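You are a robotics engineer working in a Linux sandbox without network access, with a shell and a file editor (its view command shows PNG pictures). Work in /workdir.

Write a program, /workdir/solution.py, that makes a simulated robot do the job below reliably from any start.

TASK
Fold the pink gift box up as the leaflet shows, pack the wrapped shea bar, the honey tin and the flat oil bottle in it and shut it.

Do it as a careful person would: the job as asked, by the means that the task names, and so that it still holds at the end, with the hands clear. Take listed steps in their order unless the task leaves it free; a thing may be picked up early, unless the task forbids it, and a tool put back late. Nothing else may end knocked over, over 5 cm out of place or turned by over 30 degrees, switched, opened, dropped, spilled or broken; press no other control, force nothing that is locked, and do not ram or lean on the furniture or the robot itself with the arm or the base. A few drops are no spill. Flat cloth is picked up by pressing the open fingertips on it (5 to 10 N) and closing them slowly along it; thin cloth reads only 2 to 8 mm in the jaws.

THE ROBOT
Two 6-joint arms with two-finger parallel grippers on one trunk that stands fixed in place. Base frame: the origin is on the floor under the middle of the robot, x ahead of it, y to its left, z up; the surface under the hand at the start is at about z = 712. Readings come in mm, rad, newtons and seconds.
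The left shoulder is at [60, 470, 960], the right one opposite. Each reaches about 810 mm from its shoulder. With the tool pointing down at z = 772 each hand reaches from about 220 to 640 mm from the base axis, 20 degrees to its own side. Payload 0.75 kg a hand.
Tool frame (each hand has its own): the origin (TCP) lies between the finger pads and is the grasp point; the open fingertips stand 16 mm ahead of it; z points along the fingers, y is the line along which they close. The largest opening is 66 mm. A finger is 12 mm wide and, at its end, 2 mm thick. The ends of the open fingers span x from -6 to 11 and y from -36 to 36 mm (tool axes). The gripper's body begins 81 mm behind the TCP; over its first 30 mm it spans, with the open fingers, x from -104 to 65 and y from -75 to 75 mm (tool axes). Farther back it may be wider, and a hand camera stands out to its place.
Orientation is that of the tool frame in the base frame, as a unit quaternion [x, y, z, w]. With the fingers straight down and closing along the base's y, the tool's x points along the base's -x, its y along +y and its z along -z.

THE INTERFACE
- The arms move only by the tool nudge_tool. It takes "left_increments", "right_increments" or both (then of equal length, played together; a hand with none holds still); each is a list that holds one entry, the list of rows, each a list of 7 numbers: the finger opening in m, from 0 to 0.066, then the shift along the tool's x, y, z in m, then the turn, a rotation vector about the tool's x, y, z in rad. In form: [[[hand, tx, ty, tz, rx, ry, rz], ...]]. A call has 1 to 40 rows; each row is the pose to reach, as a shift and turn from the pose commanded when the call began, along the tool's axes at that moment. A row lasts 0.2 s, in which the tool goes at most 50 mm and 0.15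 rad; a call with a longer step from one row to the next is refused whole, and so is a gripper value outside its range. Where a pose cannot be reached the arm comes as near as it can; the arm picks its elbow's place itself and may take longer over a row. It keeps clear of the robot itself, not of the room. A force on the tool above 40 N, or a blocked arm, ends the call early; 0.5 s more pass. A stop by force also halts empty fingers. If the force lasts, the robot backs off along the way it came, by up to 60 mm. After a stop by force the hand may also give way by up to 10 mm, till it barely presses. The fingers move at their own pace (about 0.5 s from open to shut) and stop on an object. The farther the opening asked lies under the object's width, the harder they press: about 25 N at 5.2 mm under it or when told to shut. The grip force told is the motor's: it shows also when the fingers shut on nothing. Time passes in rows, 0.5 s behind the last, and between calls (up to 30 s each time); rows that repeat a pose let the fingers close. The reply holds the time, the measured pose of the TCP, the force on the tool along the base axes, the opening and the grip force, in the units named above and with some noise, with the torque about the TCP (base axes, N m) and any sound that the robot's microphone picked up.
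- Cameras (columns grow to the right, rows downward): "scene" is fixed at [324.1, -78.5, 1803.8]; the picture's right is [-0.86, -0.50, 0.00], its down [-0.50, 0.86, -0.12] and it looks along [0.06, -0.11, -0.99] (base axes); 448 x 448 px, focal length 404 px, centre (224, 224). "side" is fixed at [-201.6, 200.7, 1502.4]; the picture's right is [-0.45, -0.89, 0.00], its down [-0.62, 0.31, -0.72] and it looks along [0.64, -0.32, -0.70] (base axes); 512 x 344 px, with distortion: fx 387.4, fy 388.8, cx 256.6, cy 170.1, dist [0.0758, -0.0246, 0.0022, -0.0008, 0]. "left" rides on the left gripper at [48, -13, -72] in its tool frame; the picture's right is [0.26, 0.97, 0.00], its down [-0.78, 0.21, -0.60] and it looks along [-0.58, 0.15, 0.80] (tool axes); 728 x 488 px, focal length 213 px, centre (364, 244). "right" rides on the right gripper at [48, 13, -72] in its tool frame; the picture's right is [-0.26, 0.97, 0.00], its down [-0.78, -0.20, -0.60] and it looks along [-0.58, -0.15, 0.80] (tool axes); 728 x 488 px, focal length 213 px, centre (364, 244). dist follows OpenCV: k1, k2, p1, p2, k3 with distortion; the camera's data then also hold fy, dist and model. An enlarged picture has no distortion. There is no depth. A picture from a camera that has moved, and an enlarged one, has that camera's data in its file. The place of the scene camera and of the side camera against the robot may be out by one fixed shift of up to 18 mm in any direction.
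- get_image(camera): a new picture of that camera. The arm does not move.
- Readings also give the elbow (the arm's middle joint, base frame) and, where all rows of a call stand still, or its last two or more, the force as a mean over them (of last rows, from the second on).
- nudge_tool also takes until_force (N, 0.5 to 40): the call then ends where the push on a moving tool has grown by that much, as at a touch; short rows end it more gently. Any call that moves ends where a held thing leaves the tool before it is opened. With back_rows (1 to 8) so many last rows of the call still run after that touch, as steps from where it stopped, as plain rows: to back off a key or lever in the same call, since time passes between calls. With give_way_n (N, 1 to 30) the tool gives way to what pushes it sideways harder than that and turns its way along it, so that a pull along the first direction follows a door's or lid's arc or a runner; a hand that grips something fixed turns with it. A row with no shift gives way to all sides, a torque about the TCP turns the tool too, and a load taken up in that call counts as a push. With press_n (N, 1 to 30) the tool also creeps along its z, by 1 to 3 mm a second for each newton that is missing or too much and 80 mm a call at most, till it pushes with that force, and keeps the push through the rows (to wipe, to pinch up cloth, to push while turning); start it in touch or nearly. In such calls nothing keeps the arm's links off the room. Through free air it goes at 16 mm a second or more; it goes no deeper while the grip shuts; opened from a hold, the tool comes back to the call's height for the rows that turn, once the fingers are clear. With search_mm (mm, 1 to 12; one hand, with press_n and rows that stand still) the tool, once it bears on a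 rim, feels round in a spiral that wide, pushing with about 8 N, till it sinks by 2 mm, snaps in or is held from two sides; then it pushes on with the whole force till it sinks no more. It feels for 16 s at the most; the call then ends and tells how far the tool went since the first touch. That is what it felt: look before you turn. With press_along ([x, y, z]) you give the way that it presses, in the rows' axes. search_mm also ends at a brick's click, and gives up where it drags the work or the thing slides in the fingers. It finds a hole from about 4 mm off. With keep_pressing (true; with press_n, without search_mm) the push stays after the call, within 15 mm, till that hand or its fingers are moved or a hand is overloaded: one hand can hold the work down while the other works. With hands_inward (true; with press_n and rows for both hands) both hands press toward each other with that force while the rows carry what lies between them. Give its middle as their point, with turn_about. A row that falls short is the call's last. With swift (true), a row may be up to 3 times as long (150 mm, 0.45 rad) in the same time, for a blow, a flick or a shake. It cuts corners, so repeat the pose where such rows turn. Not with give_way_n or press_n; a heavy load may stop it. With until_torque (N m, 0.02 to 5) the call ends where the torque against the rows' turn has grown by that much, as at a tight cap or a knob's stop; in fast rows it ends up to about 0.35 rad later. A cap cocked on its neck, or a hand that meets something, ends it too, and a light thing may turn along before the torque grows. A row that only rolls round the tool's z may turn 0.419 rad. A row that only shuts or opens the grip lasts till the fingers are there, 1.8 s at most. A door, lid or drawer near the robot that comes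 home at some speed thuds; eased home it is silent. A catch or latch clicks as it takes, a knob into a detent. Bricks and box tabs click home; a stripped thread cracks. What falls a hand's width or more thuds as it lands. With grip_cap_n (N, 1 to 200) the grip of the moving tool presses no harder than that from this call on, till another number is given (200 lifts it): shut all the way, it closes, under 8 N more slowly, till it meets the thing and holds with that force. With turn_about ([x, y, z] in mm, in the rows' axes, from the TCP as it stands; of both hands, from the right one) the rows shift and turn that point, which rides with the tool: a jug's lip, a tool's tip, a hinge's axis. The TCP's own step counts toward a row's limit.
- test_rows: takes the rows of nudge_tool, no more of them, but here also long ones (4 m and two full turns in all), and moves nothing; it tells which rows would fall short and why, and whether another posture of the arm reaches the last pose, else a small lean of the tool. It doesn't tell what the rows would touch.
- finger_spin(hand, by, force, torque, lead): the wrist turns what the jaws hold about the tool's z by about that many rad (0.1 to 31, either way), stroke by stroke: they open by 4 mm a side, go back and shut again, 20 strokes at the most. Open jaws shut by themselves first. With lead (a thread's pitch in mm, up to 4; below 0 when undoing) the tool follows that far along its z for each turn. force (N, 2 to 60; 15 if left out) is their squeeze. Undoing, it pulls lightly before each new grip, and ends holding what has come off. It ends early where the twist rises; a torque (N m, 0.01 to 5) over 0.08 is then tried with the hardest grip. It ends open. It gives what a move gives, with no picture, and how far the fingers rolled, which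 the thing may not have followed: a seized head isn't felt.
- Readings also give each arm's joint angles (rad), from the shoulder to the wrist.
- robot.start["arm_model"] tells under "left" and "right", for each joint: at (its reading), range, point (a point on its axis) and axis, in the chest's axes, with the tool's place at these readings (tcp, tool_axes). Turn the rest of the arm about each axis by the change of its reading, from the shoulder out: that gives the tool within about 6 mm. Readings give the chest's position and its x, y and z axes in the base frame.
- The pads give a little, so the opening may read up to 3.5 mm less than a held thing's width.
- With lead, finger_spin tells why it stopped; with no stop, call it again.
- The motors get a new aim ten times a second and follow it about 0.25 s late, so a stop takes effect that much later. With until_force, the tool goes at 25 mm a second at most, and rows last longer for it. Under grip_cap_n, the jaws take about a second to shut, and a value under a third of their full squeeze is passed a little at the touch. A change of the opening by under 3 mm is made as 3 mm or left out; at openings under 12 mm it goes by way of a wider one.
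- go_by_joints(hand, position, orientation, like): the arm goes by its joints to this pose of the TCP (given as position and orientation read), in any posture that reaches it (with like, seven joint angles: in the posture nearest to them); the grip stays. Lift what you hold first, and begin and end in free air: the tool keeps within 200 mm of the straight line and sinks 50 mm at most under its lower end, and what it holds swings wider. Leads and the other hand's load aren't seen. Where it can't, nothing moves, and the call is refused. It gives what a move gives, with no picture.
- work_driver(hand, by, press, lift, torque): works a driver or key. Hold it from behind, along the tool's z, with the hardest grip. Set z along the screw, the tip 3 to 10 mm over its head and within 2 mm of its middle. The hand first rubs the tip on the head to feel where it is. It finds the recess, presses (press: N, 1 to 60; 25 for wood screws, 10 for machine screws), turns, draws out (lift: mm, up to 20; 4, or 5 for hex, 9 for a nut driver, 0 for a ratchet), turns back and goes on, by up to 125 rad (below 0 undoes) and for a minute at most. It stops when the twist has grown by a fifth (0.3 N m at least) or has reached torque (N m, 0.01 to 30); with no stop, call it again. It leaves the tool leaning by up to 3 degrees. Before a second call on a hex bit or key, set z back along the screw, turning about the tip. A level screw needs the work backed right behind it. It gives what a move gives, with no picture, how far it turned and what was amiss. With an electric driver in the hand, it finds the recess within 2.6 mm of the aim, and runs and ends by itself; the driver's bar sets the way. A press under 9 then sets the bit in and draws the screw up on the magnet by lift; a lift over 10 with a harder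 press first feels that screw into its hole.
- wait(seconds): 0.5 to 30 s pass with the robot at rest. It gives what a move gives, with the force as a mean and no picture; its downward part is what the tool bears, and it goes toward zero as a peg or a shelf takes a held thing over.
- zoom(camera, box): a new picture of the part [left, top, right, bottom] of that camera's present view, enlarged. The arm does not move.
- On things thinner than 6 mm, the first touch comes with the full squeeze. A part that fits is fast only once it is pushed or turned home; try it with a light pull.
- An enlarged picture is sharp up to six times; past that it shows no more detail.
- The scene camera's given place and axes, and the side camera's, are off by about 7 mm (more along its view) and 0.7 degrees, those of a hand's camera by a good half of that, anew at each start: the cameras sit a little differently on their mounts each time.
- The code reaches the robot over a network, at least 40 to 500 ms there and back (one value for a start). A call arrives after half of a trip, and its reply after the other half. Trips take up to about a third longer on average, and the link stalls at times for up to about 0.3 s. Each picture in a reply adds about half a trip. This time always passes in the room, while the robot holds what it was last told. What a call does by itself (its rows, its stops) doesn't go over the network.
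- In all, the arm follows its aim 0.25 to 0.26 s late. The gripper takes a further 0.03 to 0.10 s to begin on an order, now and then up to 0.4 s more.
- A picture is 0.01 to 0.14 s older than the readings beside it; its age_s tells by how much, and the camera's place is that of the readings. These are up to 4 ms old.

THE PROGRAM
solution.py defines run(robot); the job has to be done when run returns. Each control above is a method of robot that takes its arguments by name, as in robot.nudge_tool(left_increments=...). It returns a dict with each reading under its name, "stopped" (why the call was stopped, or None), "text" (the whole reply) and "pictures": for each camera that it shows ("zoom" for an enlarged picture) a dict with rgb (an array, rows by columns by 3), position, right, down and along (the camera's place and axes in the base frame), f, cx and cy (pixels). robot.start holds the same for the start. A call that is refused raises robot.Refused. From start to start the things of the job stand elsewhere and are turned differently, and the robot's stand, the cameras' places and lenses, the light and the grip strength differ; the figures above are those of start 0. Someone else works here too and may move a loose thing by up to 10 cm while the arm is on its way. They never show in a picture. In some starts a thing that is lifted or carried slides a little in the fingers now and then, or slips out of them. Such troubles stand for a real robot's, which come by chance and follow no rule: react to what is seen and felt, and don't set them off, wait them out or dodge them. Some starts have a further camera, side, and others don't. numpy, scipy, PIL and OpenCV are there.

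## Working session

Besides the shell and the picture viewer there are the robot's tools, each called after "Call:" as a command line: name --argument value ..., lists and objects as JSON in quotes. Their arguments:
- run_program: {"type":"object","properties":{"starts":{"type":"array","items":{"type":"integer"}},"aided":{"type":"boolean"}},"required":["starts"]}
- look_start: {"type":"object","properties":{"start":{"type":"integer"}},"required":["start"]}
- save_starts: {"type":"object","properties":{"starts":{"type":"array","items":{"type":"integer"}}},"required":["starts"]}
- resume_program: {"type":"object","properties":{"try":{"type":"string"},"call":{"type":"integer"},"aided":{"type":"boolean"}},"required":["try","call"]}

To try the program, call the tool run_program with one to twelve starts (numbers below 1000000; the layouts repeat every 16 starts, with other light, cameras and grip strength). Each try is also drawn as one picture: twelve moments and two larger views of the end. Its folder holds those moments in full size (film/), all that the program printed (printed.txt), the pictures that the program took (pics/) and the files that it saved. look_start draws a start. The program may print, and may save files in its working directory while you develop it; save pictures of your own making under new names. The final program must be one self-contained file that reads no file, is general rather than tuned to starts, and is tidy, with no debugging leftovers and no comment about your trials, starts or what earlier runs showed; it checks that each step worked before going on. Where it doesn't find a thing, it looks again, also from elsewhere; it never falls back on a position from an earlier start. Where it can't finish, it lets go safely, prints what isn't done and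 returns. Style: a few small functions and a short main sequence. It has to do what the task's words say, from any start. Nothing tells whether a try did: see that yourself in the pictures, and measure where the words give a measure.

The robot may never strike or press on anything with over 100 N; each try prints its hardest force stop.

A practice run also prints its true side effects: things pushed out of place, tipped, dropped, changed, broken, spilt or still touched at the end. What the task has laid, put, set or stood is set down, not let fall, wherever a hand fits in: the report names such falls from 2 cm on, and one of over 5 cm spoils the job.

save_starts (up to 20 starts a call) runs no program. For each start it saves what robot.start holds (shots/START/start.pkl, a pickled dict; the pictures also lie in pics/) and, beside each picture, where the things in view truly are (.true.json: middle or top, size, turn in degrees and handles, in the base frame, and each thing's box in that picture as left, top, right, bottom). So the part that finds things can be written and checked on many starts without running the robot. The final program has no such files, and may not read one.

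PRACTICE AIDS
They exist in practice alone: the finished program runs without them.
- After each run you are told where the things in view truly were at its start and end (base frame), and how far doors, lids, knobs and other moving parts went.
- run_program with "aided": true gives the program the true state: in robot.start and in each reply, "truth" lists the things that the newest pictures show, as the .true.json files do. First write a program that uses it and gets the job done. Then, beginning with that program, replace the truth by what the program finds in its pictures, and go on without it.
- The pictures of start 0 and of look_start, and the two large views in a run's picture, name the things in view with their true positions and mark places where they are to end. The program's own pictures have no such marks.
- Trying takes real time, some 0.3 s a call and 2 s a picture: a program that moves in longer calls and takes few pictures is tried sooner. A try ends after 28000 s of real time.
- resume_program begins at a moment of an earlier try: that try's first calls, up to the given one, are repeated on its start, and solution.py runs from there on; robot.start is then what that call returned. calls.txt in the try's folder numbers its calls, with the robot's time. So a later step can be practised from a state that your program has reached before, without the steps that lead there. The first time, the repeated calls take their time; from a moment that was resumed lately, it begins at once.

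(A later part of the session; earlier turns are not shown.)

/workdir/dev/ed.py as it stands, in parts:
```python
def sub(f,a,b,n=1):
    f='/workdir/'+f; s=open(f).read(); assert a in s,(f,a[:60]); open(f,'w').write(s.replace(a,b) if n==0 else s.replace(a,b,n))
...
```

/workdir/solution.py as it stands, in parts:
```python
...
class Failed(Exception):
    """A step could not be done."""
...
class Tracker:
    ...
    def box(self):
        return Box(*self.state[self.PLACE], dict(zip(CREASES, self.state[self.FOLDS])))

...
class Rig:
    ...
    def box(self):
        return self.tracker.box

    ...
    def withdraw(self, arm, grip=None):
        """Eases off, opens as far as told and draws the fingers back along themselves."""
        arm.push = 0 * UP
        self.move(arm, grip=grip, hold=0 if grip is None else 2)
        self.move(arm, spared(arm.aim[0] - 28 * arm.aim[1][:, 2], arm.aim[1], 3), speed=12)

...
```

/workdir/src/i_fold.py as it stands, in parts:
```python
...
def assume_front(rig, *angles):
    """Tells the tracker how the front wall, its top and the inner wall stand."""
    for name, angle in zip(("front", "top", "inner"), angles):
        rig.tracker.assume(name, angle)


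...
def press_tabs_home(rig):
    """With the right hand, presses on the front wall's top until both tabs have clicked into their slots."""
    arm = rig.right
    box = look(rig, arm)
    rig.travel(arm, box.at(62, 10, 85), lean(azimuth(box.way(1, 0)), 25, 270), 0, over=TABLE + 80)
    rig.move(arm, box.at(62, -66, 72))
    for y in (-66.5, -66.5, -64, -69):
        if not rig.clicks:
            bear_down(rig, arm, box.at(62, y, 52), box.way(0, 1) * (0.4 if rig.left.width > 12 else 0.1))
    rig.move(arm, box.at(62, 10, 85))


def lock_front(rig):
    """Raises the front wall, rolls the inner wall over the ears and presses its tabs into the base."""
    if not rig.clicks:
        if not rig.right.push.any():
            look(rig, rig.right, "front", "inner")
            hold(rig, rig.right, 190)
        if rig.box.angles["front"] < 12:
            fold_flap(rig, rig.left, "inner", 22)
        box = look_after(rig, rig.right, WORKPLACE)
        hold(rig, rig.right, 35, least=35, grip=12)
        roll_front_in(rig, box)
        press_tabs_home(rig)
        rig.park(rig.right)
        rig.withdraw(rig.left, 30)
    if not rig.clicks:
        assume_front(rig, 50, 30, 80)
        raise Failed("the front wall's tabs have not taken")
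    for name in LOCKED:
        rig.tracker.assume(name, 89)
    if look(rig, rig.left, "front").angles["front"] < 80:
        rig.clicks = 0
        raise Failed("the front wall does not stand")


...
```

```bash
cd /workdir; cat runs/116_start137/log2.txt | grep -vE "fit .* True|travel/[pv]|press/|/press |withdraw/travel|let_go/|/follow" | sed -E 's/(tin|bottle|bar)\([^)]*\)?//g; s/ +/ /g' | cut -c1-170 | sed -n '8,90p'
```

```text
492 L 1259s roll_front_in/lock_front [-61.5 -64.9 57.9] e [-1.5 -4. -1.5] F [-2 3 -2] w 66.0 1N FW=67
502 L 1272s insist/roll_front_in [-57.5 -66.4 26.9] e [2.5 1.9 8.9] F [-3 3 20] w 13.1 32N (362 -16 713 y-180 t0) FW=91 WT=37 IW=129
503 L 1274s insist/roll_front_in [-57.4 -66.8 25. ] e [ 0. -0.4 -1.9] F [ 2 -3 -7] w 13.4 7N (362 -16 714 y-180 t0) LS=89 RS=89 FW=90 WT=43 IW=125
504 R 1274s withdraw/roll_front_in [ 0.4 34.3 9.8] e [ 0.4 -0.7 1.7] F [-1 0 -2] w 12.1 0N (361 -16 715 y-180 t1) WT=42 BW=1
505 R 1276s withdraw/roll_front_in [-1.3 51.5 31.7] e [-1.3 0.4 0.6] F [ 2 2 -3] w 12.1 0N (361 -16 715 y180 t1)
506 L 1278s insist/roll_front_in [-73.3 -78.4 25.1] e [0.7 0.4 0.1] F [-4 4 1] w 13.4 6N (377 -4 714 y180 t0) WT=43 BW=0
507 L 1279s insist/roll_front_in [-73.3 -78.9 24. ] e [ 0.7 -0.1 -0.9] F [ 4 -3 9] w 13.3 5N (377 -4 713 y180 t0) WT=45
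490 1278s roll_front_in (377 -4 713 y180 t0) LS=89 RS=89 LFE=90 RFE=90 LBE=86 RBE=85 FW=90 WT=45 IW=125
510 L 1290s withdraw/lock_front [-61.7 -66.5 26.4] e [-1.7 1.8 1.5] F [ 2 -2 -2] w 29.9 2N (380 2 716 y-180 t2) LFE=89 RFE=89 FW=87 WT=38 IW=108 BW=1
511 L 1292s withdraw/lock_front [-62.7 -66.1 55. ] e [-2.7 2.2 2.1] F [ 1 -2 -2] w 29.9 2N (381 3 738 y-180 t6) IW=107
Trouble lock_front the front wall's tabs have not taken
GAVE UP
===== end call 516 1305s real 58s (381 -9 713 y179 t0) LS=86 RS=86 LFE=87 RFE=87 LBE=86 RBE=85 FW=52 WT=29 IW=75
===== lock_front call 516 (381 -9 713 y179 t0) LS=86 RS=86 LFE=87 RFE=87 LBE=86 RBE=85 FW=52 WT=29 IW=75
516 1319s look right FW IW (384 -12 y179) err [ 4. -3.1] -0.5 FW=54/52 IW=72/75
521 1329s hold right 190 
525 1342s look right (385 -11 y179) err [ 3.2 -3.9] -0.4
530 1355s hold right 35 
536 L 1365s travel/roll_front_in [ -60.6 -120.3 81.4] e [-0.6 0.2 -1.4] F [-4 2 1] w 66.0 0N (382 -8 713 y179 t0)
537 L 1368s roll_front_in/lock_front [-61.6 -65.5 56.5] e [-1.6 -5.3 -3.1] F [-1 2 -2] w 66.0 0N FW=62
547 L 1380s insist/roll_front_in [-57.6 -66. 23.6] e [2.4 2.3 5.6] F [-2 0 18] w 7.8 34N (381 -8 713 y179 t0) LFE=90 RFE=90 FW=91 WT=57 IW=122
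548 L 1382s insist/roll_front_in [-57.4 -65.9 23.7] e [0.2 0.1 0.1] F [ 0 1 -6] w 8.8 10N (381 -8 714 y179 t0) FW=90 WT=58 IW=121
549 R 1383s withdraw/roll_front_in [ 1. 35.4 10.2] e [1. 0.4 2. ] F [-1 0 -1] w 12.1 0N (380 -9 714 y179 t0) IW=120
550 R 1384s withdraw/roll_front_in [-0.1 50.8 32.9] e [-0.1 -0.3 1.8] F [ 2 3 -3] w 12.1 0N (381 -10 715 y179 t0)
551 L 1385s insist/roll_front_in [-53.7 -68.7 23.3] e [-0.7 0.9 1.7] F [ 5 -5 -1] w 8.7 9N (379 -7 714 y-180 t0) WT=59
552 L 1386s insist/roll_front_in [-53.8 -68.7 23.3] e [-0.7 0.9 1.7] F [0 0 9] w 8.7 9N 
535 1386s roll_front_in (379 -7 714 y-180 t0) LS=88 RS=88 LFE=90 RFE=90 LBE=86 RBE=85 FW=90 WT=59 IW=120
552 1396s look right (381 -12 y180) err [ 2.6 -5.5] -0.1
557 R 1404s press_tabs_home/lock_front [ 63.9 -66.3 69.1] e [ 1.9 -0.3 -2.9] F [-2 -6 0] w 0.0 6N 
558 R 1405s bear_down/press_tabs_home [ 63.1 -68. 60.3] e [ 1.1 -1.5 -1.7] F [ 0 -4 1] w 0.0 7N 
559 R 1407s bear_down/press_tabs_home [ 62.4 -70.8 57.3] e [ 0.4 -4.3 2.3] F [1 0 0] w 0.0 6N 
560 R 1408s bear_down/press_tabs_home [ 62.9 -70.7 56.1] e [ 0.9 -4.2 1.1] F [ 1 6 13] w 0.0 6N (379 -7 713 y-180 t0) WT=62 IW=118
562 R 1412s bear_down/press_tabs_home [ 63.1 -69.8 55. ] e [ 1.1 -3.3 0. ] F [ 3 11 18] w 0.0 6N (379 -8 713 y-179 t0) WT=73 IW=108
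564 R 1416s bear_down/press_tabs_home [ 63.2 -69. 54.4] e [ 1.2 -2.5 -0.6] F [ 2 9 18] w 0.0 7N LS=89 RS=89 WT=78 IW=103
 TEXT 565 ['heard: click, click']
566 R 1420s bear_down/press_tabs_home [ 63.4 -68.7 54.2] e [ 1.4 -2.2 -0.8] F [ 4 9 24] w 0.0 6N WT=80 IW=101
568 R 1424s bear_down/press_tabs_home [ 63.8 -68.5 54. ] e [ 1.8 -2. -1. ] F [ 2 6 25] w 0.0 6N WT=81 IW=99
570 R 1428s bear_down/press_tabs_home [ 64.2 -68.1 53.7] e [ 2.2 -1.6 -1.3] F [ 3 9 29] w 0.0 6N WT=83 IW=97
572 R 1432s bear_down/press_tabs_home [ 64.3 -67.8 53. ] e [ 2.3 -1.3 -2. ] F [ 3 8 32] w 0.0 6N WT=86 IW=94
574 R 1436s bear_down/press_tabs_home [ 64.5 -67.6 52.8] e [ 2.5 -1.1 -2.2] F [ 2 8 32] w 0.0 6N (379 -8 713 y-178 t0) WT=89 IW=92
577 R 1445s bear_down/press_tabs_home [ 64.2 -69.5 59.2] e [-0.6 -2.4 6.5] F [ 1 3 -1] w 0.0 6N WT=90 IW=91
578 R 1447s bear_down/press_tabs_home [ 65.5 -69.1 76. ] e [ 0.7 -2. 4. ] F [ 1 2 -2] w 0.0 7N 
579 R 1448s press_tabs_home/lock_front [61.2 9.5 85.7] e [-0.8 -0.5 0.7] F [ 2 4 -1] w 0.0 7N 
552 1448s press_tabs_home (379 -8 713 y-178 t0) LS=89 RS=89 LFE=90 RFE=90 LBE=85 RBE=85 FW=90 WT=90 IW=91
581 L 1455s withdraw/lock_front [-59.2 -67.6 22.7] e [-0.9 1.2 1.1] F [ 1 0 -2] w 29.9 0N (379 -8 714 y-178 t0) FW=89 WT=88
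582 L 1457s withdraw/lock_front [-58.5 -66.9 49.7] e [-0.2 2. 0.1] F [ 0 0 -2] w 29.9 0N 
582 1465s look left FW (382 -13 y181) err [ 3.6 -5.9] -0.7 FW=88/89
===== end call 586 1465s real 139s (379 -8 714 y-178 t0) LS=89 RS=89 LFE=90 RFE=90 LBE=85 RBE=85 FW=89 WT=88 IW=91
```

```bash
cd /workdir; python3 - <<'E'
import sys; sys.path.insert(0,'dev')
from ed import sub
sub('src/i_fold.py','''    if not rig.clicks:
        assume_front(rig, 50, 30, 80)
        raise Failed("the front wall's tabs have not taken")
''','''    if not rig.clicks:
        raise Failed("the front wall's tabs have not taken")
''')
sub('src/i_fold.py','''    if not rig.clicks:
        if not rig.right.push.any():
''','''    if not rig.clicks:
        if rig.box.angles["top"] > 45:  # rolled in before, and sprung back since
            assume_front(rig, 50, 30, 78)
        if not rig.right.push.any():
''')
sub('src/i_fold.py','''rig.withdraw(rig.left, 30)''','''rig.withdraw(rig.left, 30 if rig.clicks else 66)''')
E
sed -n '/^def propping/,/^def hold_base/p' src/i_fold.py; cat src/*.py > solution.py; python3 -m py_compile solution.py; python3 -m pyflakes solution.py 2>&1 | head; awk 'length>125' solution.py | head; rm -rf dev/src_117; cp -r src dev/src_117
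```

```text
def propping(box, wall, tilt, width):
    """The outer finger against the top of the front wall, and the other above the inner wall."""
    u, z = 48.1 * along(wall) + 3 * along(wall - 90) - 14 * along(max(wall, 55))
    return straddling(box.at(-60, -71.7 - u, max(z, 3)), box.way(0, 1), axes(-UP, box.way(0, -1)), tilt, width)


def roll_path(box):
    """Path of a hand that raises the front wall, flat or half folded, and rolls the inner wall over it and down."""
    out, front, bent = box.way(0, -1), min(box.angles["front"], 82), box.angles["top"] + box.angles["inner"]
    stages = through([(82, 98, 0, 16, 1), (82, 135, 0, 12, 1), (88, 178, 0, 3, 1)], (6, 8))
    down = [rolling(box, *stage) for stage in stages[:-1]]
    if front + bent > 105:
        stages = through([(front - 8, 50, 66), (88, 50, 66), (88, 50, 42), (86, 12, 38)], (9, 4, 6))
        path = [propping(box, *stage) for stage in stages]
        tip, R, grip = path[0]
        approach = [(tip - far * R[:, 2], R, grip) for far in (55, 40, 30, 20, 10, 0)]
        return approach + path + between(path[-1], down[7], 3) + down[8:]
    stages = [(max(wall, front), min(bent + more, 88), tilt, 0, 0)
              for wall, more, tilt in ((0, 0, -30), (24, 16, -30), (55, 22, -28), (82, 32, -8))]
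    path = [rolling(box, *stage) for stage in through([*stages, (82, 98, 0, 16, 1)], (5, 5, 6, 6))[:-1]]
    tip, R, grip = path[0]
    return [(tip + far * out + max(far - 10, 0) * UP, R, grip) for far in (20, 15, 10, 7, 4, 0)] + path + down


def assume_front(rig, *angles):
    """Tells the tracker how the front wall, its top and the inner wall stand."""
    for name, angle in zip(("front", "top", "inner"), angles):
        rig.tracker.assume(name, angle)


def roll_front_in(rig, box):
    """With the left hand, rolls the inner wall over the ears, and draws the box a little nearer by the doubled wall."""
    arm = rig.left
    path = arm.best_roll(roll_path(box))
    rig.travel(arm, *path[0])
    rig.play({arm: path[:14]}, grip_cap_n=200)
    assume_front(rig, 48, 10, 72)  # as the wall springs back if it is let go
    rig.follow(arm, path[14:-4])
    arm.push = -8 * UP
    rig.insist(arm, [(box.at(-60, -68.3, 18), path[-1][1], 0)] * 4)
    arm.push = 0 * UP
    rig.insist(arm, [(arm.pose()[0], *arm.aim[1:])] * 4, grip_cap_n=8)
    rig.withdraw(rig.right)
    there = box.towards(LAST_PLACE, 1)
    rig.insist(arm, arm.line(there.at(-60, -68.3, arm.aim[0][2] - TABLE - 2), there.R @ box.R.T @ arm.aim[1], speed=4))
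    arm.push = -4 * UP  # so that the table, not this hand, bears the press on the wall
    rig.insist(arm, [arm.aim] * 2)
    rig.tracker.assume(Tracker.PLACE, [*there.origin[:2], there.yaw])
    for name in LOCKED:
        rig.tracker.assume(name, 89)
    assume_front(rig, 89, 60, 120)


def bear_down(rig, arm, top, inward):
    """Presses on the front wall's top, harder and harder while the fingers stay on it, and lifts them again."""
    rig.move(arm, top + 10 * UP, speed=15, hold=1)
    rig.move(arm, top + 3 * UP, speed=3, hold=1)
    for force in (10, 16, 20, 23, 26, 28, 30, 32):
        if arm.trail() < 10 and arm.force[2] < 33.5:
            arm.push = force * (inward * (not rig.clicks) - UP)
            rig.move(arm, hold=2)
            rig.call("wait", seconds=2)
    rig.call("wait", seconds=5)
    arm.push = 0 * UP
    rig.play({arm: [(arm.pose()[0], *arm.aim[1:])] * 2})
    rig.move(arm, np.r_[arm.aim[0][:2], TABLE + 72], speed=6)


def press_tabs_home(rig):
    """With the right hand, presses on the front wall's top until both tabs have clicked into their slots."""
    arm = rig.right
    box = look(rig, arm)
    rig.travel(arm, box.at(62, 10, 85), lean(azimuth(box.way(1, 0)), 25, 270), 0, over=TABLE + 80)
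    rig.move(arm, box.at(62, -66, 72))
    for y in (-66.5, -66.5, -64, -69):
        if not rig.clicks:
            bear_down(rig, arm, box.at(62, y, 52), box.way(0, 1) * (0.4 if rig.left.width > 12 else 0.1))
    rig.move(arm, box.at(62, 10, 85))


def lock_front(rig):
    """Raises the front wall, rolls the inner wall over the ears and presses its tabs into the base."""
    if not rig.clicks:
        if rig.box.angles["top"] > 45:  # rolled in before, and sprung back since
            assume_front(rig, 50, 30, 78)
        if not rig.right.push.any():
            look(rig, rig.right, "front", "inner")
            hold(rig, rig.right, 190)
        if rig.box.angles["front"] < 12:
            fold_flap(rig, rig.left, "inner", 22)
        box = look_after(rig, rig.right, WORKPLACE)
        hold(rig, rig.right, 35, least=35, grip=12)
        roll_front_in(rig, box)
        press_tabs_home(rig)
        rig.park(rig.right)
        rig.withdraw(rig.left, 30 if rig.clicks else 66)
    if not rig.clicks:
        raise Failed("the front wall's tabs have not taken")
    for name in LOCKED:
        rig.tracker.assume(name, 89)
    if look(rig, rig.left, "front").angles["front"] < 80:
        rig.clicks = 0
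        raise Failed("the front wall does not stand")


def hold_base(rig):
python3.13: No module named pyflakes
```

Call:
run_program --starts '[139,140,141,142,143]'

```text
start 139: the program ran to its end; ended at 2255 s after 942 calls; force stops 0; side effects: none; picture: runs/117_start139/film.png
truly, at the start (base frame, mm): pink gift box middle [337.0, -211.0, 713.0], turned -33.0 degrees; wrapped shea bar middle [250.0, 22.0, 722.0], turned 174.0 degrees; pink gift box inside top [338.0, -210.0, 715.0], turned -33.0 degrees; honey tin middle [364.0, 112.0, 722.0], turned 56.0 degrees; flat oil bottle middle [506.0, 66.0, 721.0], turned 43.0 degrees; pink gift box right side middle [430.0, -271.0, 713.0], turned to 0.0 degrees (shut 90.0, open 0.0); pink gift box right front ear middle [377.0, -353.0, 713.0], turned to -0.0 degrees (shut 90.0, open 0.0); pink gift box right back ear middle [482.0, -191.0, 713.0], turned to 0.0 degrees (shut 90.0, open 0.0); pink gift box front wall middle [285.0, -291.0, 713.0], turned to -0.0 degrees (shut 90.0, open 0.0); pink gift box wall top middle [270.0, -314.0, 713.0], turned to -0.0 degrees (shut 90.0, open 0.0); pink gift box left lid wing middle [356.0, 2.0, 713.0], turned to 0.0 degrees (shut 90.0, open 0.0); pink gift box back wall middle [389.0, -131.0, 713.0], turned to -0.0 degrees (shut 90.0, open 0.0); pink gift box inner wall middle [256.0, -337.0, 713.0], turned to 0.0 degrees (shut 90.0, open 0.0); blue dish middle [346.0, 220.0, 719.0], turned 0.0 degrees; pink gift box right lid wing middle [524.0, -107.0, 713.0], turned to 0.0 degrees (shut 90.0, open 0.0); leaflet middle [528.0, -619.0, 845.0], turned 180.0 degrees
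truly, at the end (base frame, mm): pink gift box middle [376.0, -7.0, 713.0], turned 178.0 degrees; wrapped shea bar middle [334.0, -31.0, 725.0], turned -91.0 degrees; pink gift box inside top [376.0, -9.0, 715.0], turned 178.0 degrees; honey tin middle [373.0, 21.0, 725.0], turned 119.0 degrees; flat oil bottle middle [419.0, -33.0, 724.0], turned -3.0 degrees; beeswax candle middle [246.0, 335.0, 732.0], turned 0.0 degrees; red candle cup middle [246.0, 415.0, 727.0], turned 0.0 degrees; white bowl middle [406.0, 350.0, 744.0], turned 0.0 degrees; copper spoon middle [246.0, 558.0, 720.0], turned 90.0 degrees; warmer base middle [396.0, 540.0, 722.0], turned -90.0 degrees; blue dish middle [346.0, 220.0, 719.0], turned 0.0 degrees; leaflet middle [528.0, -619.0, 845.0], turned 180.0 degrees; pink gift box right back ear middle [314.0, -73.0, 738.0], turned to 89.4 degrees (shut 90.0, open 0.0); pink gift box back wall middle [373.0, -80.0, 738.0], turned to 87.3 degrees (shut 90.0, open 0.0); pink gift box wall top middle [379.0, 61.0, 762.0], turned to 86.2 degrees (shut 90.0, open 0.0); pink gift box right front ear middle [321.0, 63.0, 738.0], turned to 89.6 degrees (shut 90.0, open 0.0)
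truly, parts that move: pink gift box right side turns from 90 (shut) to 0 (open) degrees: 0 at the start, 0 to 145.7 on the way, 89.4 at the end; pink gift box right front ear turns from 90 (shut) to 0 (open) degrees: -0 at the start, -26 to 155 on the way, 89.6 at the end; pink gift box right back ear turns from 90 (shut) to 0 (open) degrees: 0 at the start, -26 to 152.3 on the way, 89.4 at the end; pink gift box front wall turns from 90 (shut) to 0 (open) degrees: -0 at the start, -0.5 to 90.5 on the way, 89.4 at the end; pink gift box wall top turns from 90 (shut) to 0 (open) degrees: -0 at the start, -0.3 to 89.5 on the way, 86.2 at the end; pink gift box left lid wing turns from 90 (shut) to 0 (open) degrees: 0 at the start, 0 to 165.6 on the way, 92.2 at the end; pink gift box back wall turns from 90 (shut) to 0 (open) degrees: -0 at the start, -3.3 to 90.6 on the way, 87.3 at the end; pink gift box inner wall turns from 90 (shut) to 0 (open) degrees: 0 at the start, 0 to 125.7 on the way, 92.9 at the end
Trouble making room for the blank: the honey tin is no longer where it was
The box is folded, packed and shut.

start 140: the program ran to its end; ended at 2293 s after 944 calls; force stops 0; side effects: none; picture: runs/117_start140/film.png
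truly, at the start (base frame, mm): pink gift box middle [285.0, -49.0, 713.0], turned 142.0 degrees; wrapped shea bar middle [629.0, 103.0, 722.0], turned 57.0 degrees; pink gift box inside top [284.0, -51.0, 715.0], turned 142.0 degrees; honey tin middle [326.0, 203.0, 722.0], turned -168.0 degrees; flat oil bottle middle [518.0, 197.0, 721.0], turned -112.0 degrees; pink gift box left side middle [372.0, -118.0, 713.0], turned to -0.0 degrees (shut 90.0, open 0.0); pink gift box left back ear middle [313.0, -193.0, 713.0], turned to 0.0 degrees (shut 90.0, open 0.0); pink gift box left front ear middle [433.0, -41.0, 713.0], turned to -0.0 degrees (shut 90.0, open 0.0); pink gift box back wall middle [226.0, -124.0, 713.0], turned to -0.0 degrees (shut 90.0, open 0.0); blue dish middle [346.0, 320.0, 719.0], turned 0.0 degrees; pink gift box front wall middle [345.0, 26.0, 713.0], turned to -0.0 degrees (shut 90.0, open 0.0); pink gift box wall top middle [362.0, 47.0, 713.0], turned to -0.0 degrees (shut 90.0, open 0.0); pink gift box inner wall middle [379.0, 68.0, 713.0], turned to -0.0 degrees (shut 90.0, open 0.0); white bowl middle [406.0, 450.0, 744.0], turned 0.0 degrees; pink gift box left lid wing middle [247.0, -260.0, 713.0], turned to 0.0 degrees (shut 90.0, open 0.0); pink gift box right side middle [199.0, 19.0, 713.0], turned to 0.0 degrees (shut 90.0, open 0.0)
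truly, at the end (base frame, mm): pink gift box middle [381.0, -4.0, 713.0], turned 175.0 degrees; wrapped shea bar middle [339.0, -32.0, 725.0], turned 87.0 degrees; pink gift box inside top [381.0, -6.0, 715.0], turned 175.0 degrees; honey tin middle [383.0, 23.0, 725.0], turned -84.0 degrees; flat oil bottle middle [422.0, -29.0, 724.0], turned 176.0 degrees; beeswax candle middle [246.0, 435.0, 732.0], turned 0.0 degrees; red candle cup middle [246.0, 515.0, 727.0], turned 0.0 degrees; white bowl middle [406.0, 450.0, 744.0], turned 0.0 degrees; blue dish middle [346.0, 320.0, 719.0], turned 0.0 degrees; leaflet middle [560.0, -543.0, 845.0], turned -164.0 degrees; warmer base middle [396.0, 640.0, 722.0], turned -90.0 degrees; copper spoon middle [246.0, 658.0, 720.0], turned 90.0 degrees; pink gift box right back ear middle [316.0, -68.0, 738.0], turned to 89.4 degrees (shut 90.0, open 0.0); pink gift box right front ear middle [329.0, 69.0, 738.0], turned to 89.6 degrees (shut 90.0, open 0.0); pink gift box wall top middle [387.0, 64.0, 762.0], turned to 85.9 degrees (shut 90.0, open 0.0); pink gift box back wall middle [376.0, -77.0, 738.0], turned to 87.2 degrees (shut 90.0, open 0.0)
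truly, parts that move: pink gift box left side turns from 90 (shut) to 0 (open) degrees: -0 at the start, -0 to 143.7 on the way, 89.1 at the end; pink gift box left back ear turns from 90 (shut) to 0 (open) degrees: 0 at the start, -20.9 to 153 on the way, 89.4 at the end; pink gift box left front ear turns from 90 (shut) to 0 (open) degrees: -0 at the start, -21 to 153.3 on the way, 89.6 at the end; pink gift box back wall turns from 90 (shut) to 0 (open) degrees: -0 at the start, -2.8 to 90.6 on the way, 87.2 at the end; pink gift box front wall turns from 90 (shut) to 0 (open) degrees: -0 at the start, -0.5 to 90.6 on the way, 89.4 at the end; pink gift box wall top turns from 90 (shut) to 0 (open) degrees: -0 at the start, -0.3 to 89.3 on the way, 85.9 at the end; pink gift box inner wall turns from 90 (shut) to 0 (open) degrees: -0 at the start, -0 to 131 on the way, 93.3 at the end; pink gift box left lid wing turns from 90 (shut) to 0 (open) degrees: 0 at the start, 0 to 158.9 on the way, 87.7 at the end
The box is folded, packed and shut.

start 141: the program ran to its end; ended at 2244 s after 948 calls; force stops 0; side effects: none; picture: runs/117_start141/film.png
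truly, at the start (base frame, mm): pink gift box middle [337.0, -132.0, 713.0], turned -147.0 degrees; wrapped shea bar middle [593.0, 91.0, 722.0], turned -87.0 degrees; pink gift box inside top [338.0, -134.0, 715.0], turned -147.0 degrees; honey tin middle [468.0, 29.0, 722.0], turned 45.0 degrees; flat oil bottle middle [499.0, 124.0, 721.0], turned 51.0 degrees; blue dish middle [396.0, 270.0, 719.0], turned 0.0 degrees; pink gift box left front ear middle [377.0, 9.0, 713.0], turned to -0.0 degrees (shut 90.0, open 0.0); beeswax candle middle [296.0, 385.0, 732.0], turned 0.0 degrees; white bowl middle [456.0, 400.0, 744.0], turned 0.0 degrees; pink gift box inner wall middle [256.0, -6.0, 713.0], turned to 0.0 degrees (shut 90.0, open 0.0); pink gift box wall top middle [270.0, -29.0, 713.0], turned to -0.0 degrees (shut 90.0, open 0.0); pink gift box front wall middle [285.0, -52.0, 713.0], turned to -0.0 degrees (shut 90.0, open 0.0); pink gift box back wall middle [389.0, -213.0, 713.0], turned to -0.0 degrees (shut 90.0, open 0.0); pink gift box right side middle [244.0, -192.0, 713.0], turned to 0.0 degrees (shut 90.0, open 0.0); pink gift box left side middle [430.0, -72.0, 713.0], turned to 0.0 degrees (shut 90.0, open 0.0); pink gift box right front ear middle [191.0, -110.0, 713.0], turned to -0.0 degrees (shut 90.0, open 0.0)
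truly, at the end (base frame, mm): pink gift box middle [376.0, 5.0, 713.0], turned -179.0 degrees; wrapped shea bar middle [338.0, -29.0, 725.0], turned -91.0 degrees; pink gift box inside top [376.0, 3.0, 715.0], turned -179.0 degrees; honey tin middle [373.0, 34.0, 725.0], turned 37.0 degrees; flat oil bottle middle [418.0, -20.0, 724.0], turned -180.0 degrees; beeswax candle middle [296.0, 385.0, 732.0], turned 0.0 degrees; red candle cup middle [296.0, 465.0, 727.0], turned 0.0 degrees; white bowl middle [456.0, 400.0, 744.0], turned 0.0 degrees; blue dish middle [396.0, 270.0, 719.0], turned 0.0 degrees; copper spoon middle [296.0, 608.0, 720.0], turned 90.0 degrees; leaflet middle [523.0, -592.0, 845.0], turned -163.0 degrees; warmer base middle [446.0, 590.0, 722.0], turned -90.0 degrees; pink gift box right back ear middle [317.0, -64.0, 738.0], turned to 89.4 degrees (shut 90.0, open 0.0); pink gift box wall top middle [376.0, 73.0, 762.0], turned to 86.5 degrees (shut 90.0, open 0.0); pink gift box back wall middle [377.0, -68.0, 738.0], turned to 87.2 degrees (shut 90.0, open 0.0); pink gift box front wall middle [376.0, 77.0, 738.0], turned to 89.4 degrees (shut 90.0, open 0.0)
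truly, parts that move: pink gift box left front ear turns from 90 (shut) to 0 (open) degrees: -0 at the start, -10.2 to 152.6 on the way, 89.6 at the end; pink gift box inner wall turns from 90 (shut) to 0 (open) degrees: 0 at the start, 0 to 125 on the way, 92.6 at the end; pink gift box wall top turns from 90 (shut) to 0 (open) degrees: -0 at the start, -0.3 to 89.8 on the way, 86.5 at the end; pink gift box front wall turns from 90 (shut) to 0 (open) degrees: -0 at the start, -0.3 to 90.5 on the way, 89.4 at the end; pink gift box back wall turns from 90 (shut) to 0 (open) degrees: -0 at the start, -2.9 to 90.6 on the way, 87.2 at the end; pink gift box right side turns from 90 (shut) to 0 (open) degrees: 0 at the start, 0 to 145.2 on the way, 89.2 at the end; pink gift box left side turns from 90 (shut) to 0 (open) degrees: 0 at the start, 0 to 139.4 on the way, 89.2 at the end; pink gift box right front ear turns from 90 (shut) to 0 (open) degrees: -0 at the start, -24.4 to 154.7 on the way, 89.6 at the end
The box is folded, packed and shut.

start 142: the program ran to its end; ended at 2359 s after 944 calls; force stops 0; side effects: none; picture: runs/117_start142/film.png
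truly, at the start (base frame, mm): pink gift box middle [375.0, -56.0, 713.0], turned 153.0 degrees; wrapped shea bar middle [595.0, 45.0, 722.0], turned 18.0 degrees; pink gift box inside top [374.0, -57.0, 715.0], turned 153.0 degrees; honey tin middle [291.0, 159.0, 722.0], turned -103.0 degrees; flat oil bottle middle [553.0, 188.0, 721.0], turned 66.0 degrees; pink gift box right back ear middle [233.0, -90.0, 713.0], turned to 0.0 degrees (shut 90.0, open 0.0); pink gift box right side middle [277.0, -5.0, 713.0], turned to 0.0 degrees (shut 90.0, open 0.0); pink gift box back wall middle [331.0, -141.0, 713.0], turned to -0.0 degrees (shut 90.0, open 0.0); pink gift box right lid wing middle [200.0, -179.0, 713.0], turned to 0.0 degrees (shut 90.0, open 0.0); pink gift box lid middle [290.0, -222.0, 713.0], turned to -0.0 degrees (shut 90.0, open 0.0); pink gift box right front ear middle [321.0, 81.0, 713.0], turned to -0.0 degrees (shut 90.0, open 0.0); blue dish middle [346.0, 270.0, 719.0], turned 0.0 degrees; pink gift box front wall middle [419.0, 29.0, 713.0], turned to -0.0 degrees (shut 90.0, open 0.0); pink gift box left back ear middle [430.0, -191.0, 713.0], turned to 0.0 degrees (shut 90.0, open 0.0); pink gift box left side middle [473.0, -106.0, 713.0], turned to 0.0 degrees (shut 90.0, open 0.0); pink gift box wall top middle [431.0, 54.0, 713.0], turned to -0.0 degrees (shut 90.0, open 0.0)
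truly, at the end (base frame, mm): pink gift box middle [375.0, -10.0, 713.0], turned 179.0 degrees; wrapped shea bar middle [335.0, -34.0, 725.0], turned -90.0 degrees; pink gift box inside top [375.0, -11.0, 715.0], turned 179.0 degrees; honey tin middle [372.0, 18.0, 725.0], turned -45.0 degrees; flat oil bottle middle [415.0, -35.0, 724.0], turned -2.0 degrees; beeswax candle middle [246.0, 385.0, 732.0], turned 0.0 degrees; red candle cup middle [246.0, 465.0, 727.0], turned 0.0 degrees; white bowl middle [406.0, 400.0, 744.0], turned 0.0 degrees; blue dish middle [346.0, 270.0, 719.0], turned 0.0 degrees; copper spoon middle [246.0, 608.0, 720.0], turned 90.0 degrees; warmer base middle [396.0, 590.0, 722.0], turned -90.0 degrees; leaflet middle [520.0, -620.0, 845.0], turned -167.0 degrees; pink gift box right back ear middle [313.0, -77.0, 738.0], turned to 89.4 degrees (shut 90.0, open 0.0); pink gift box back wall middle [373.0, -82.0, 738.0], turned to 87.3 degrees (shut 90.0, open 0.0); pink gift box wall top middle [377.0, 59.0, 762.0], turned to 85.2 degrees (shut 90.0, open 0.0); pink gift box right front ear middle [319.0, 60.0, 738.0], turned to 89.6 degrees (shut 90.0, open 0.0)
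truly, parts that move: pink gift box right back ear turns from 90 (shut) to 0 (open) degrees: 0 at the start, -31 to 152.2 on the way, 89.4 at the end; pink gift box right side turns from 90 (shut) to 0 (open) degrees: 0 at the start, 0 to 147.6 on the way, 89.3 at the end; pink gift box back wall turns from 90 (shut) to 0 (open) degrees: -0 at the start, -3.3 to 90.6 on the way, 87.3 at the end; pink gift box right lid wing turns from 90 (shut) to 0 (open) degrees: 0 at the start, 0 to 163.1 on the way, 89.4 at the end; pink gift box lid turns from 90 (shut) to 0 (open) degrees: -0 at the start, -1.6 to 92.1 on the way, 92.1 at the end; pink gift box right front ear turns from 90 (shut) to 0 (open) degrees: -0 at the start, -31.1 to 152.4 on the way, 89.6 at the end; pink gift box front wall turns from 90 (shut) to 0 (open) degrees: -0 at the start, -0.3 to 90.6 on the way, 89.4 at the end; pink gift box left back ear turns from 90 (shut) to 0 (open) degrees: 0 at the start, -18 to 150.1 on the way, 89.4 at the end
The box is folded, packed and shut.

start 143: the program ran to its end; ended at 2298 s after 955 calls; force stops 0; side effects: none; picture: runs/117_start143/film.png
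truly, at the start (base frame, mm): pink gift box middle [432.0, -93.0, 713.0], turned 178.0 degrees; wrapped shea bar middle [586.0, 116.0, 722.0], turned -154.0 degrees; pink gift box inside top [432.0, -94.0, 715.0], turned 178.0 degrees; honey tin middle [274.0, 125.0, 722.0], turned -2.0 degrees; flat oil bottle middle [470.0, 131.0, 721.0], turned 162.0 degrees; pink gift box right side middle [321.0, -88.0, 713.0], turned to 0.0 degrees (shut 90.0, open 0.0); pink gift box right back ear middle [317.0, -183.0, 713.0], turned to 0.0 degrees (shut 90.0, open 0.0); pink gift box right front ear middle [325.0, 9.0, 713.0], turned to -0.0 degrees (shut 90.0, open 0.0); pink gift box back wall middle [428.0, -188.0, 713.0], turned to -0.0 degrees (shut 90.0, open 0.0); pink gift box front wall middle [436.0, 3.0, 713.0], turned to -0.0 degrees (shut 90.0, open 0.0); pink gift box wall top middle [437.0, 30.0, 713.0], turned to -0.0 degrees (shut 90.0, open 0.0); pink gift box right lid wing middle [324.0, -278.0, 713.0], turned to 0.0 degrees (shut 90.0, open 0.0); pink gift box inner wall middle [438.0, 57.0, 713.0], turned to 0.0 degrees (shut 90.0, open 0.0); blue dish middle [396.0, 270.0, 719.0], turned 0.0 degrees; pink gift box lid middle [424.0, -279.0, 713.0], turned to -0.0 degrees (shut 90.0, open 0.0); pink gift box left side middle [542.0, -97.0, 713.0], turned to 0.0 degrees (shut 90.0, open 0.0)
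truly, at the end (base frame, mm): pink gift box middle [373.0, -15.0, 713.0], turned 179.0 degrees; wrapped shea bar middle [332.0, -41.0, 725.0], turned 89.0 degrees; pink gift box inside top [372.0, -17.0, 715.0], turned 179.0 degrees; honey tin middle [368.0, 12.0, 725.0], turned 90.0 degrees; flat oil bottle middle [413.0, -42.0, 724.0], turned 179.0 degrees; beeswax candle middle [296.0, 385.0, 732.0], turned 0.0 degrees; red candle cup middle [296.0, 465.0, 727.0], turned 0.0 degrees; white bowl middle [456.0, 400.0, 744.0], turned 0.0 degrees; blue dish middle [396.0, 270.0, 719.0], turned 0.0 degrees; copper spoon middle [296.0, 608.0, 720.0], turned 90.0 degrees; warmer base middle [446.0, 590.0, 722.0], turned -90.0 degrees; leaflet middle [553.0, -608.0, 845.0], turned -171.0 degrees; pink gift box right back ear middle [311.0, -82.0, 738.0], turned to 89.4 degrees (shut 90.0, open 0.0); pink gift box back wall middle [371.0, -88.0, 738.0], turned to 87.3 degrees (shut 90.0, open 0.0); pink gift box wall top middle [374.0, 53.0, 762.0], turned to 86.0 degrees (shut 90.0, open 0.0); pink gift box right front ear middle [317.0, 54.0, 738.0], turned to 89.6 degrees (shut 90.0, open 0.0)
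truly, parts that move: pink gift box right side turns from 90 (shut) to 0 (open) degrees: 0 at the start, 0 to 144.8 on the way, 89.4 at the end; pink gift box right back ear turns from 90 (shut) to 0 (open) degrees: 0 at the start, -22.6 to 149 on the way, 89.4 at the end; pink gift box right front ear turns from 90 (shut) to 0 (open) degrees: -0 at the start, -22.6 to 153.3 on the way, 89.6 at the end; pink gift box back wall turns from 90 (shut) to 0 (open) degrees: -0 at the start, -0.8 to 90.6 on the way, 87.3 at the end; pink gift box front wall turns from 90 (shut) to 0 (open) degrees: -0 at the start, -0.2 to 90.5 on the way, 89.4 at the end; pink gift box wall top turns from 90 (shut) to 0 (open) degrees: -0 at the start, -0.3 to 89.4 on the way, 86 at the end; pink gift box right lid wing turns from 90 (shut) to 0 (open) degrees: 0 at the start, 0 to 160.6 on the way, 88 at the end; pink gift box inner wall turns from 90 (shut) to 0 (open) degrees: 0 at the start, 0 to 126.3 on the way, 93.1 at the end
Trouble turning the ears in: stopped in row 32 (left hand): the held thing left the tool; the commanded pose is now the measured one
The box is folded, packed and shut.
```

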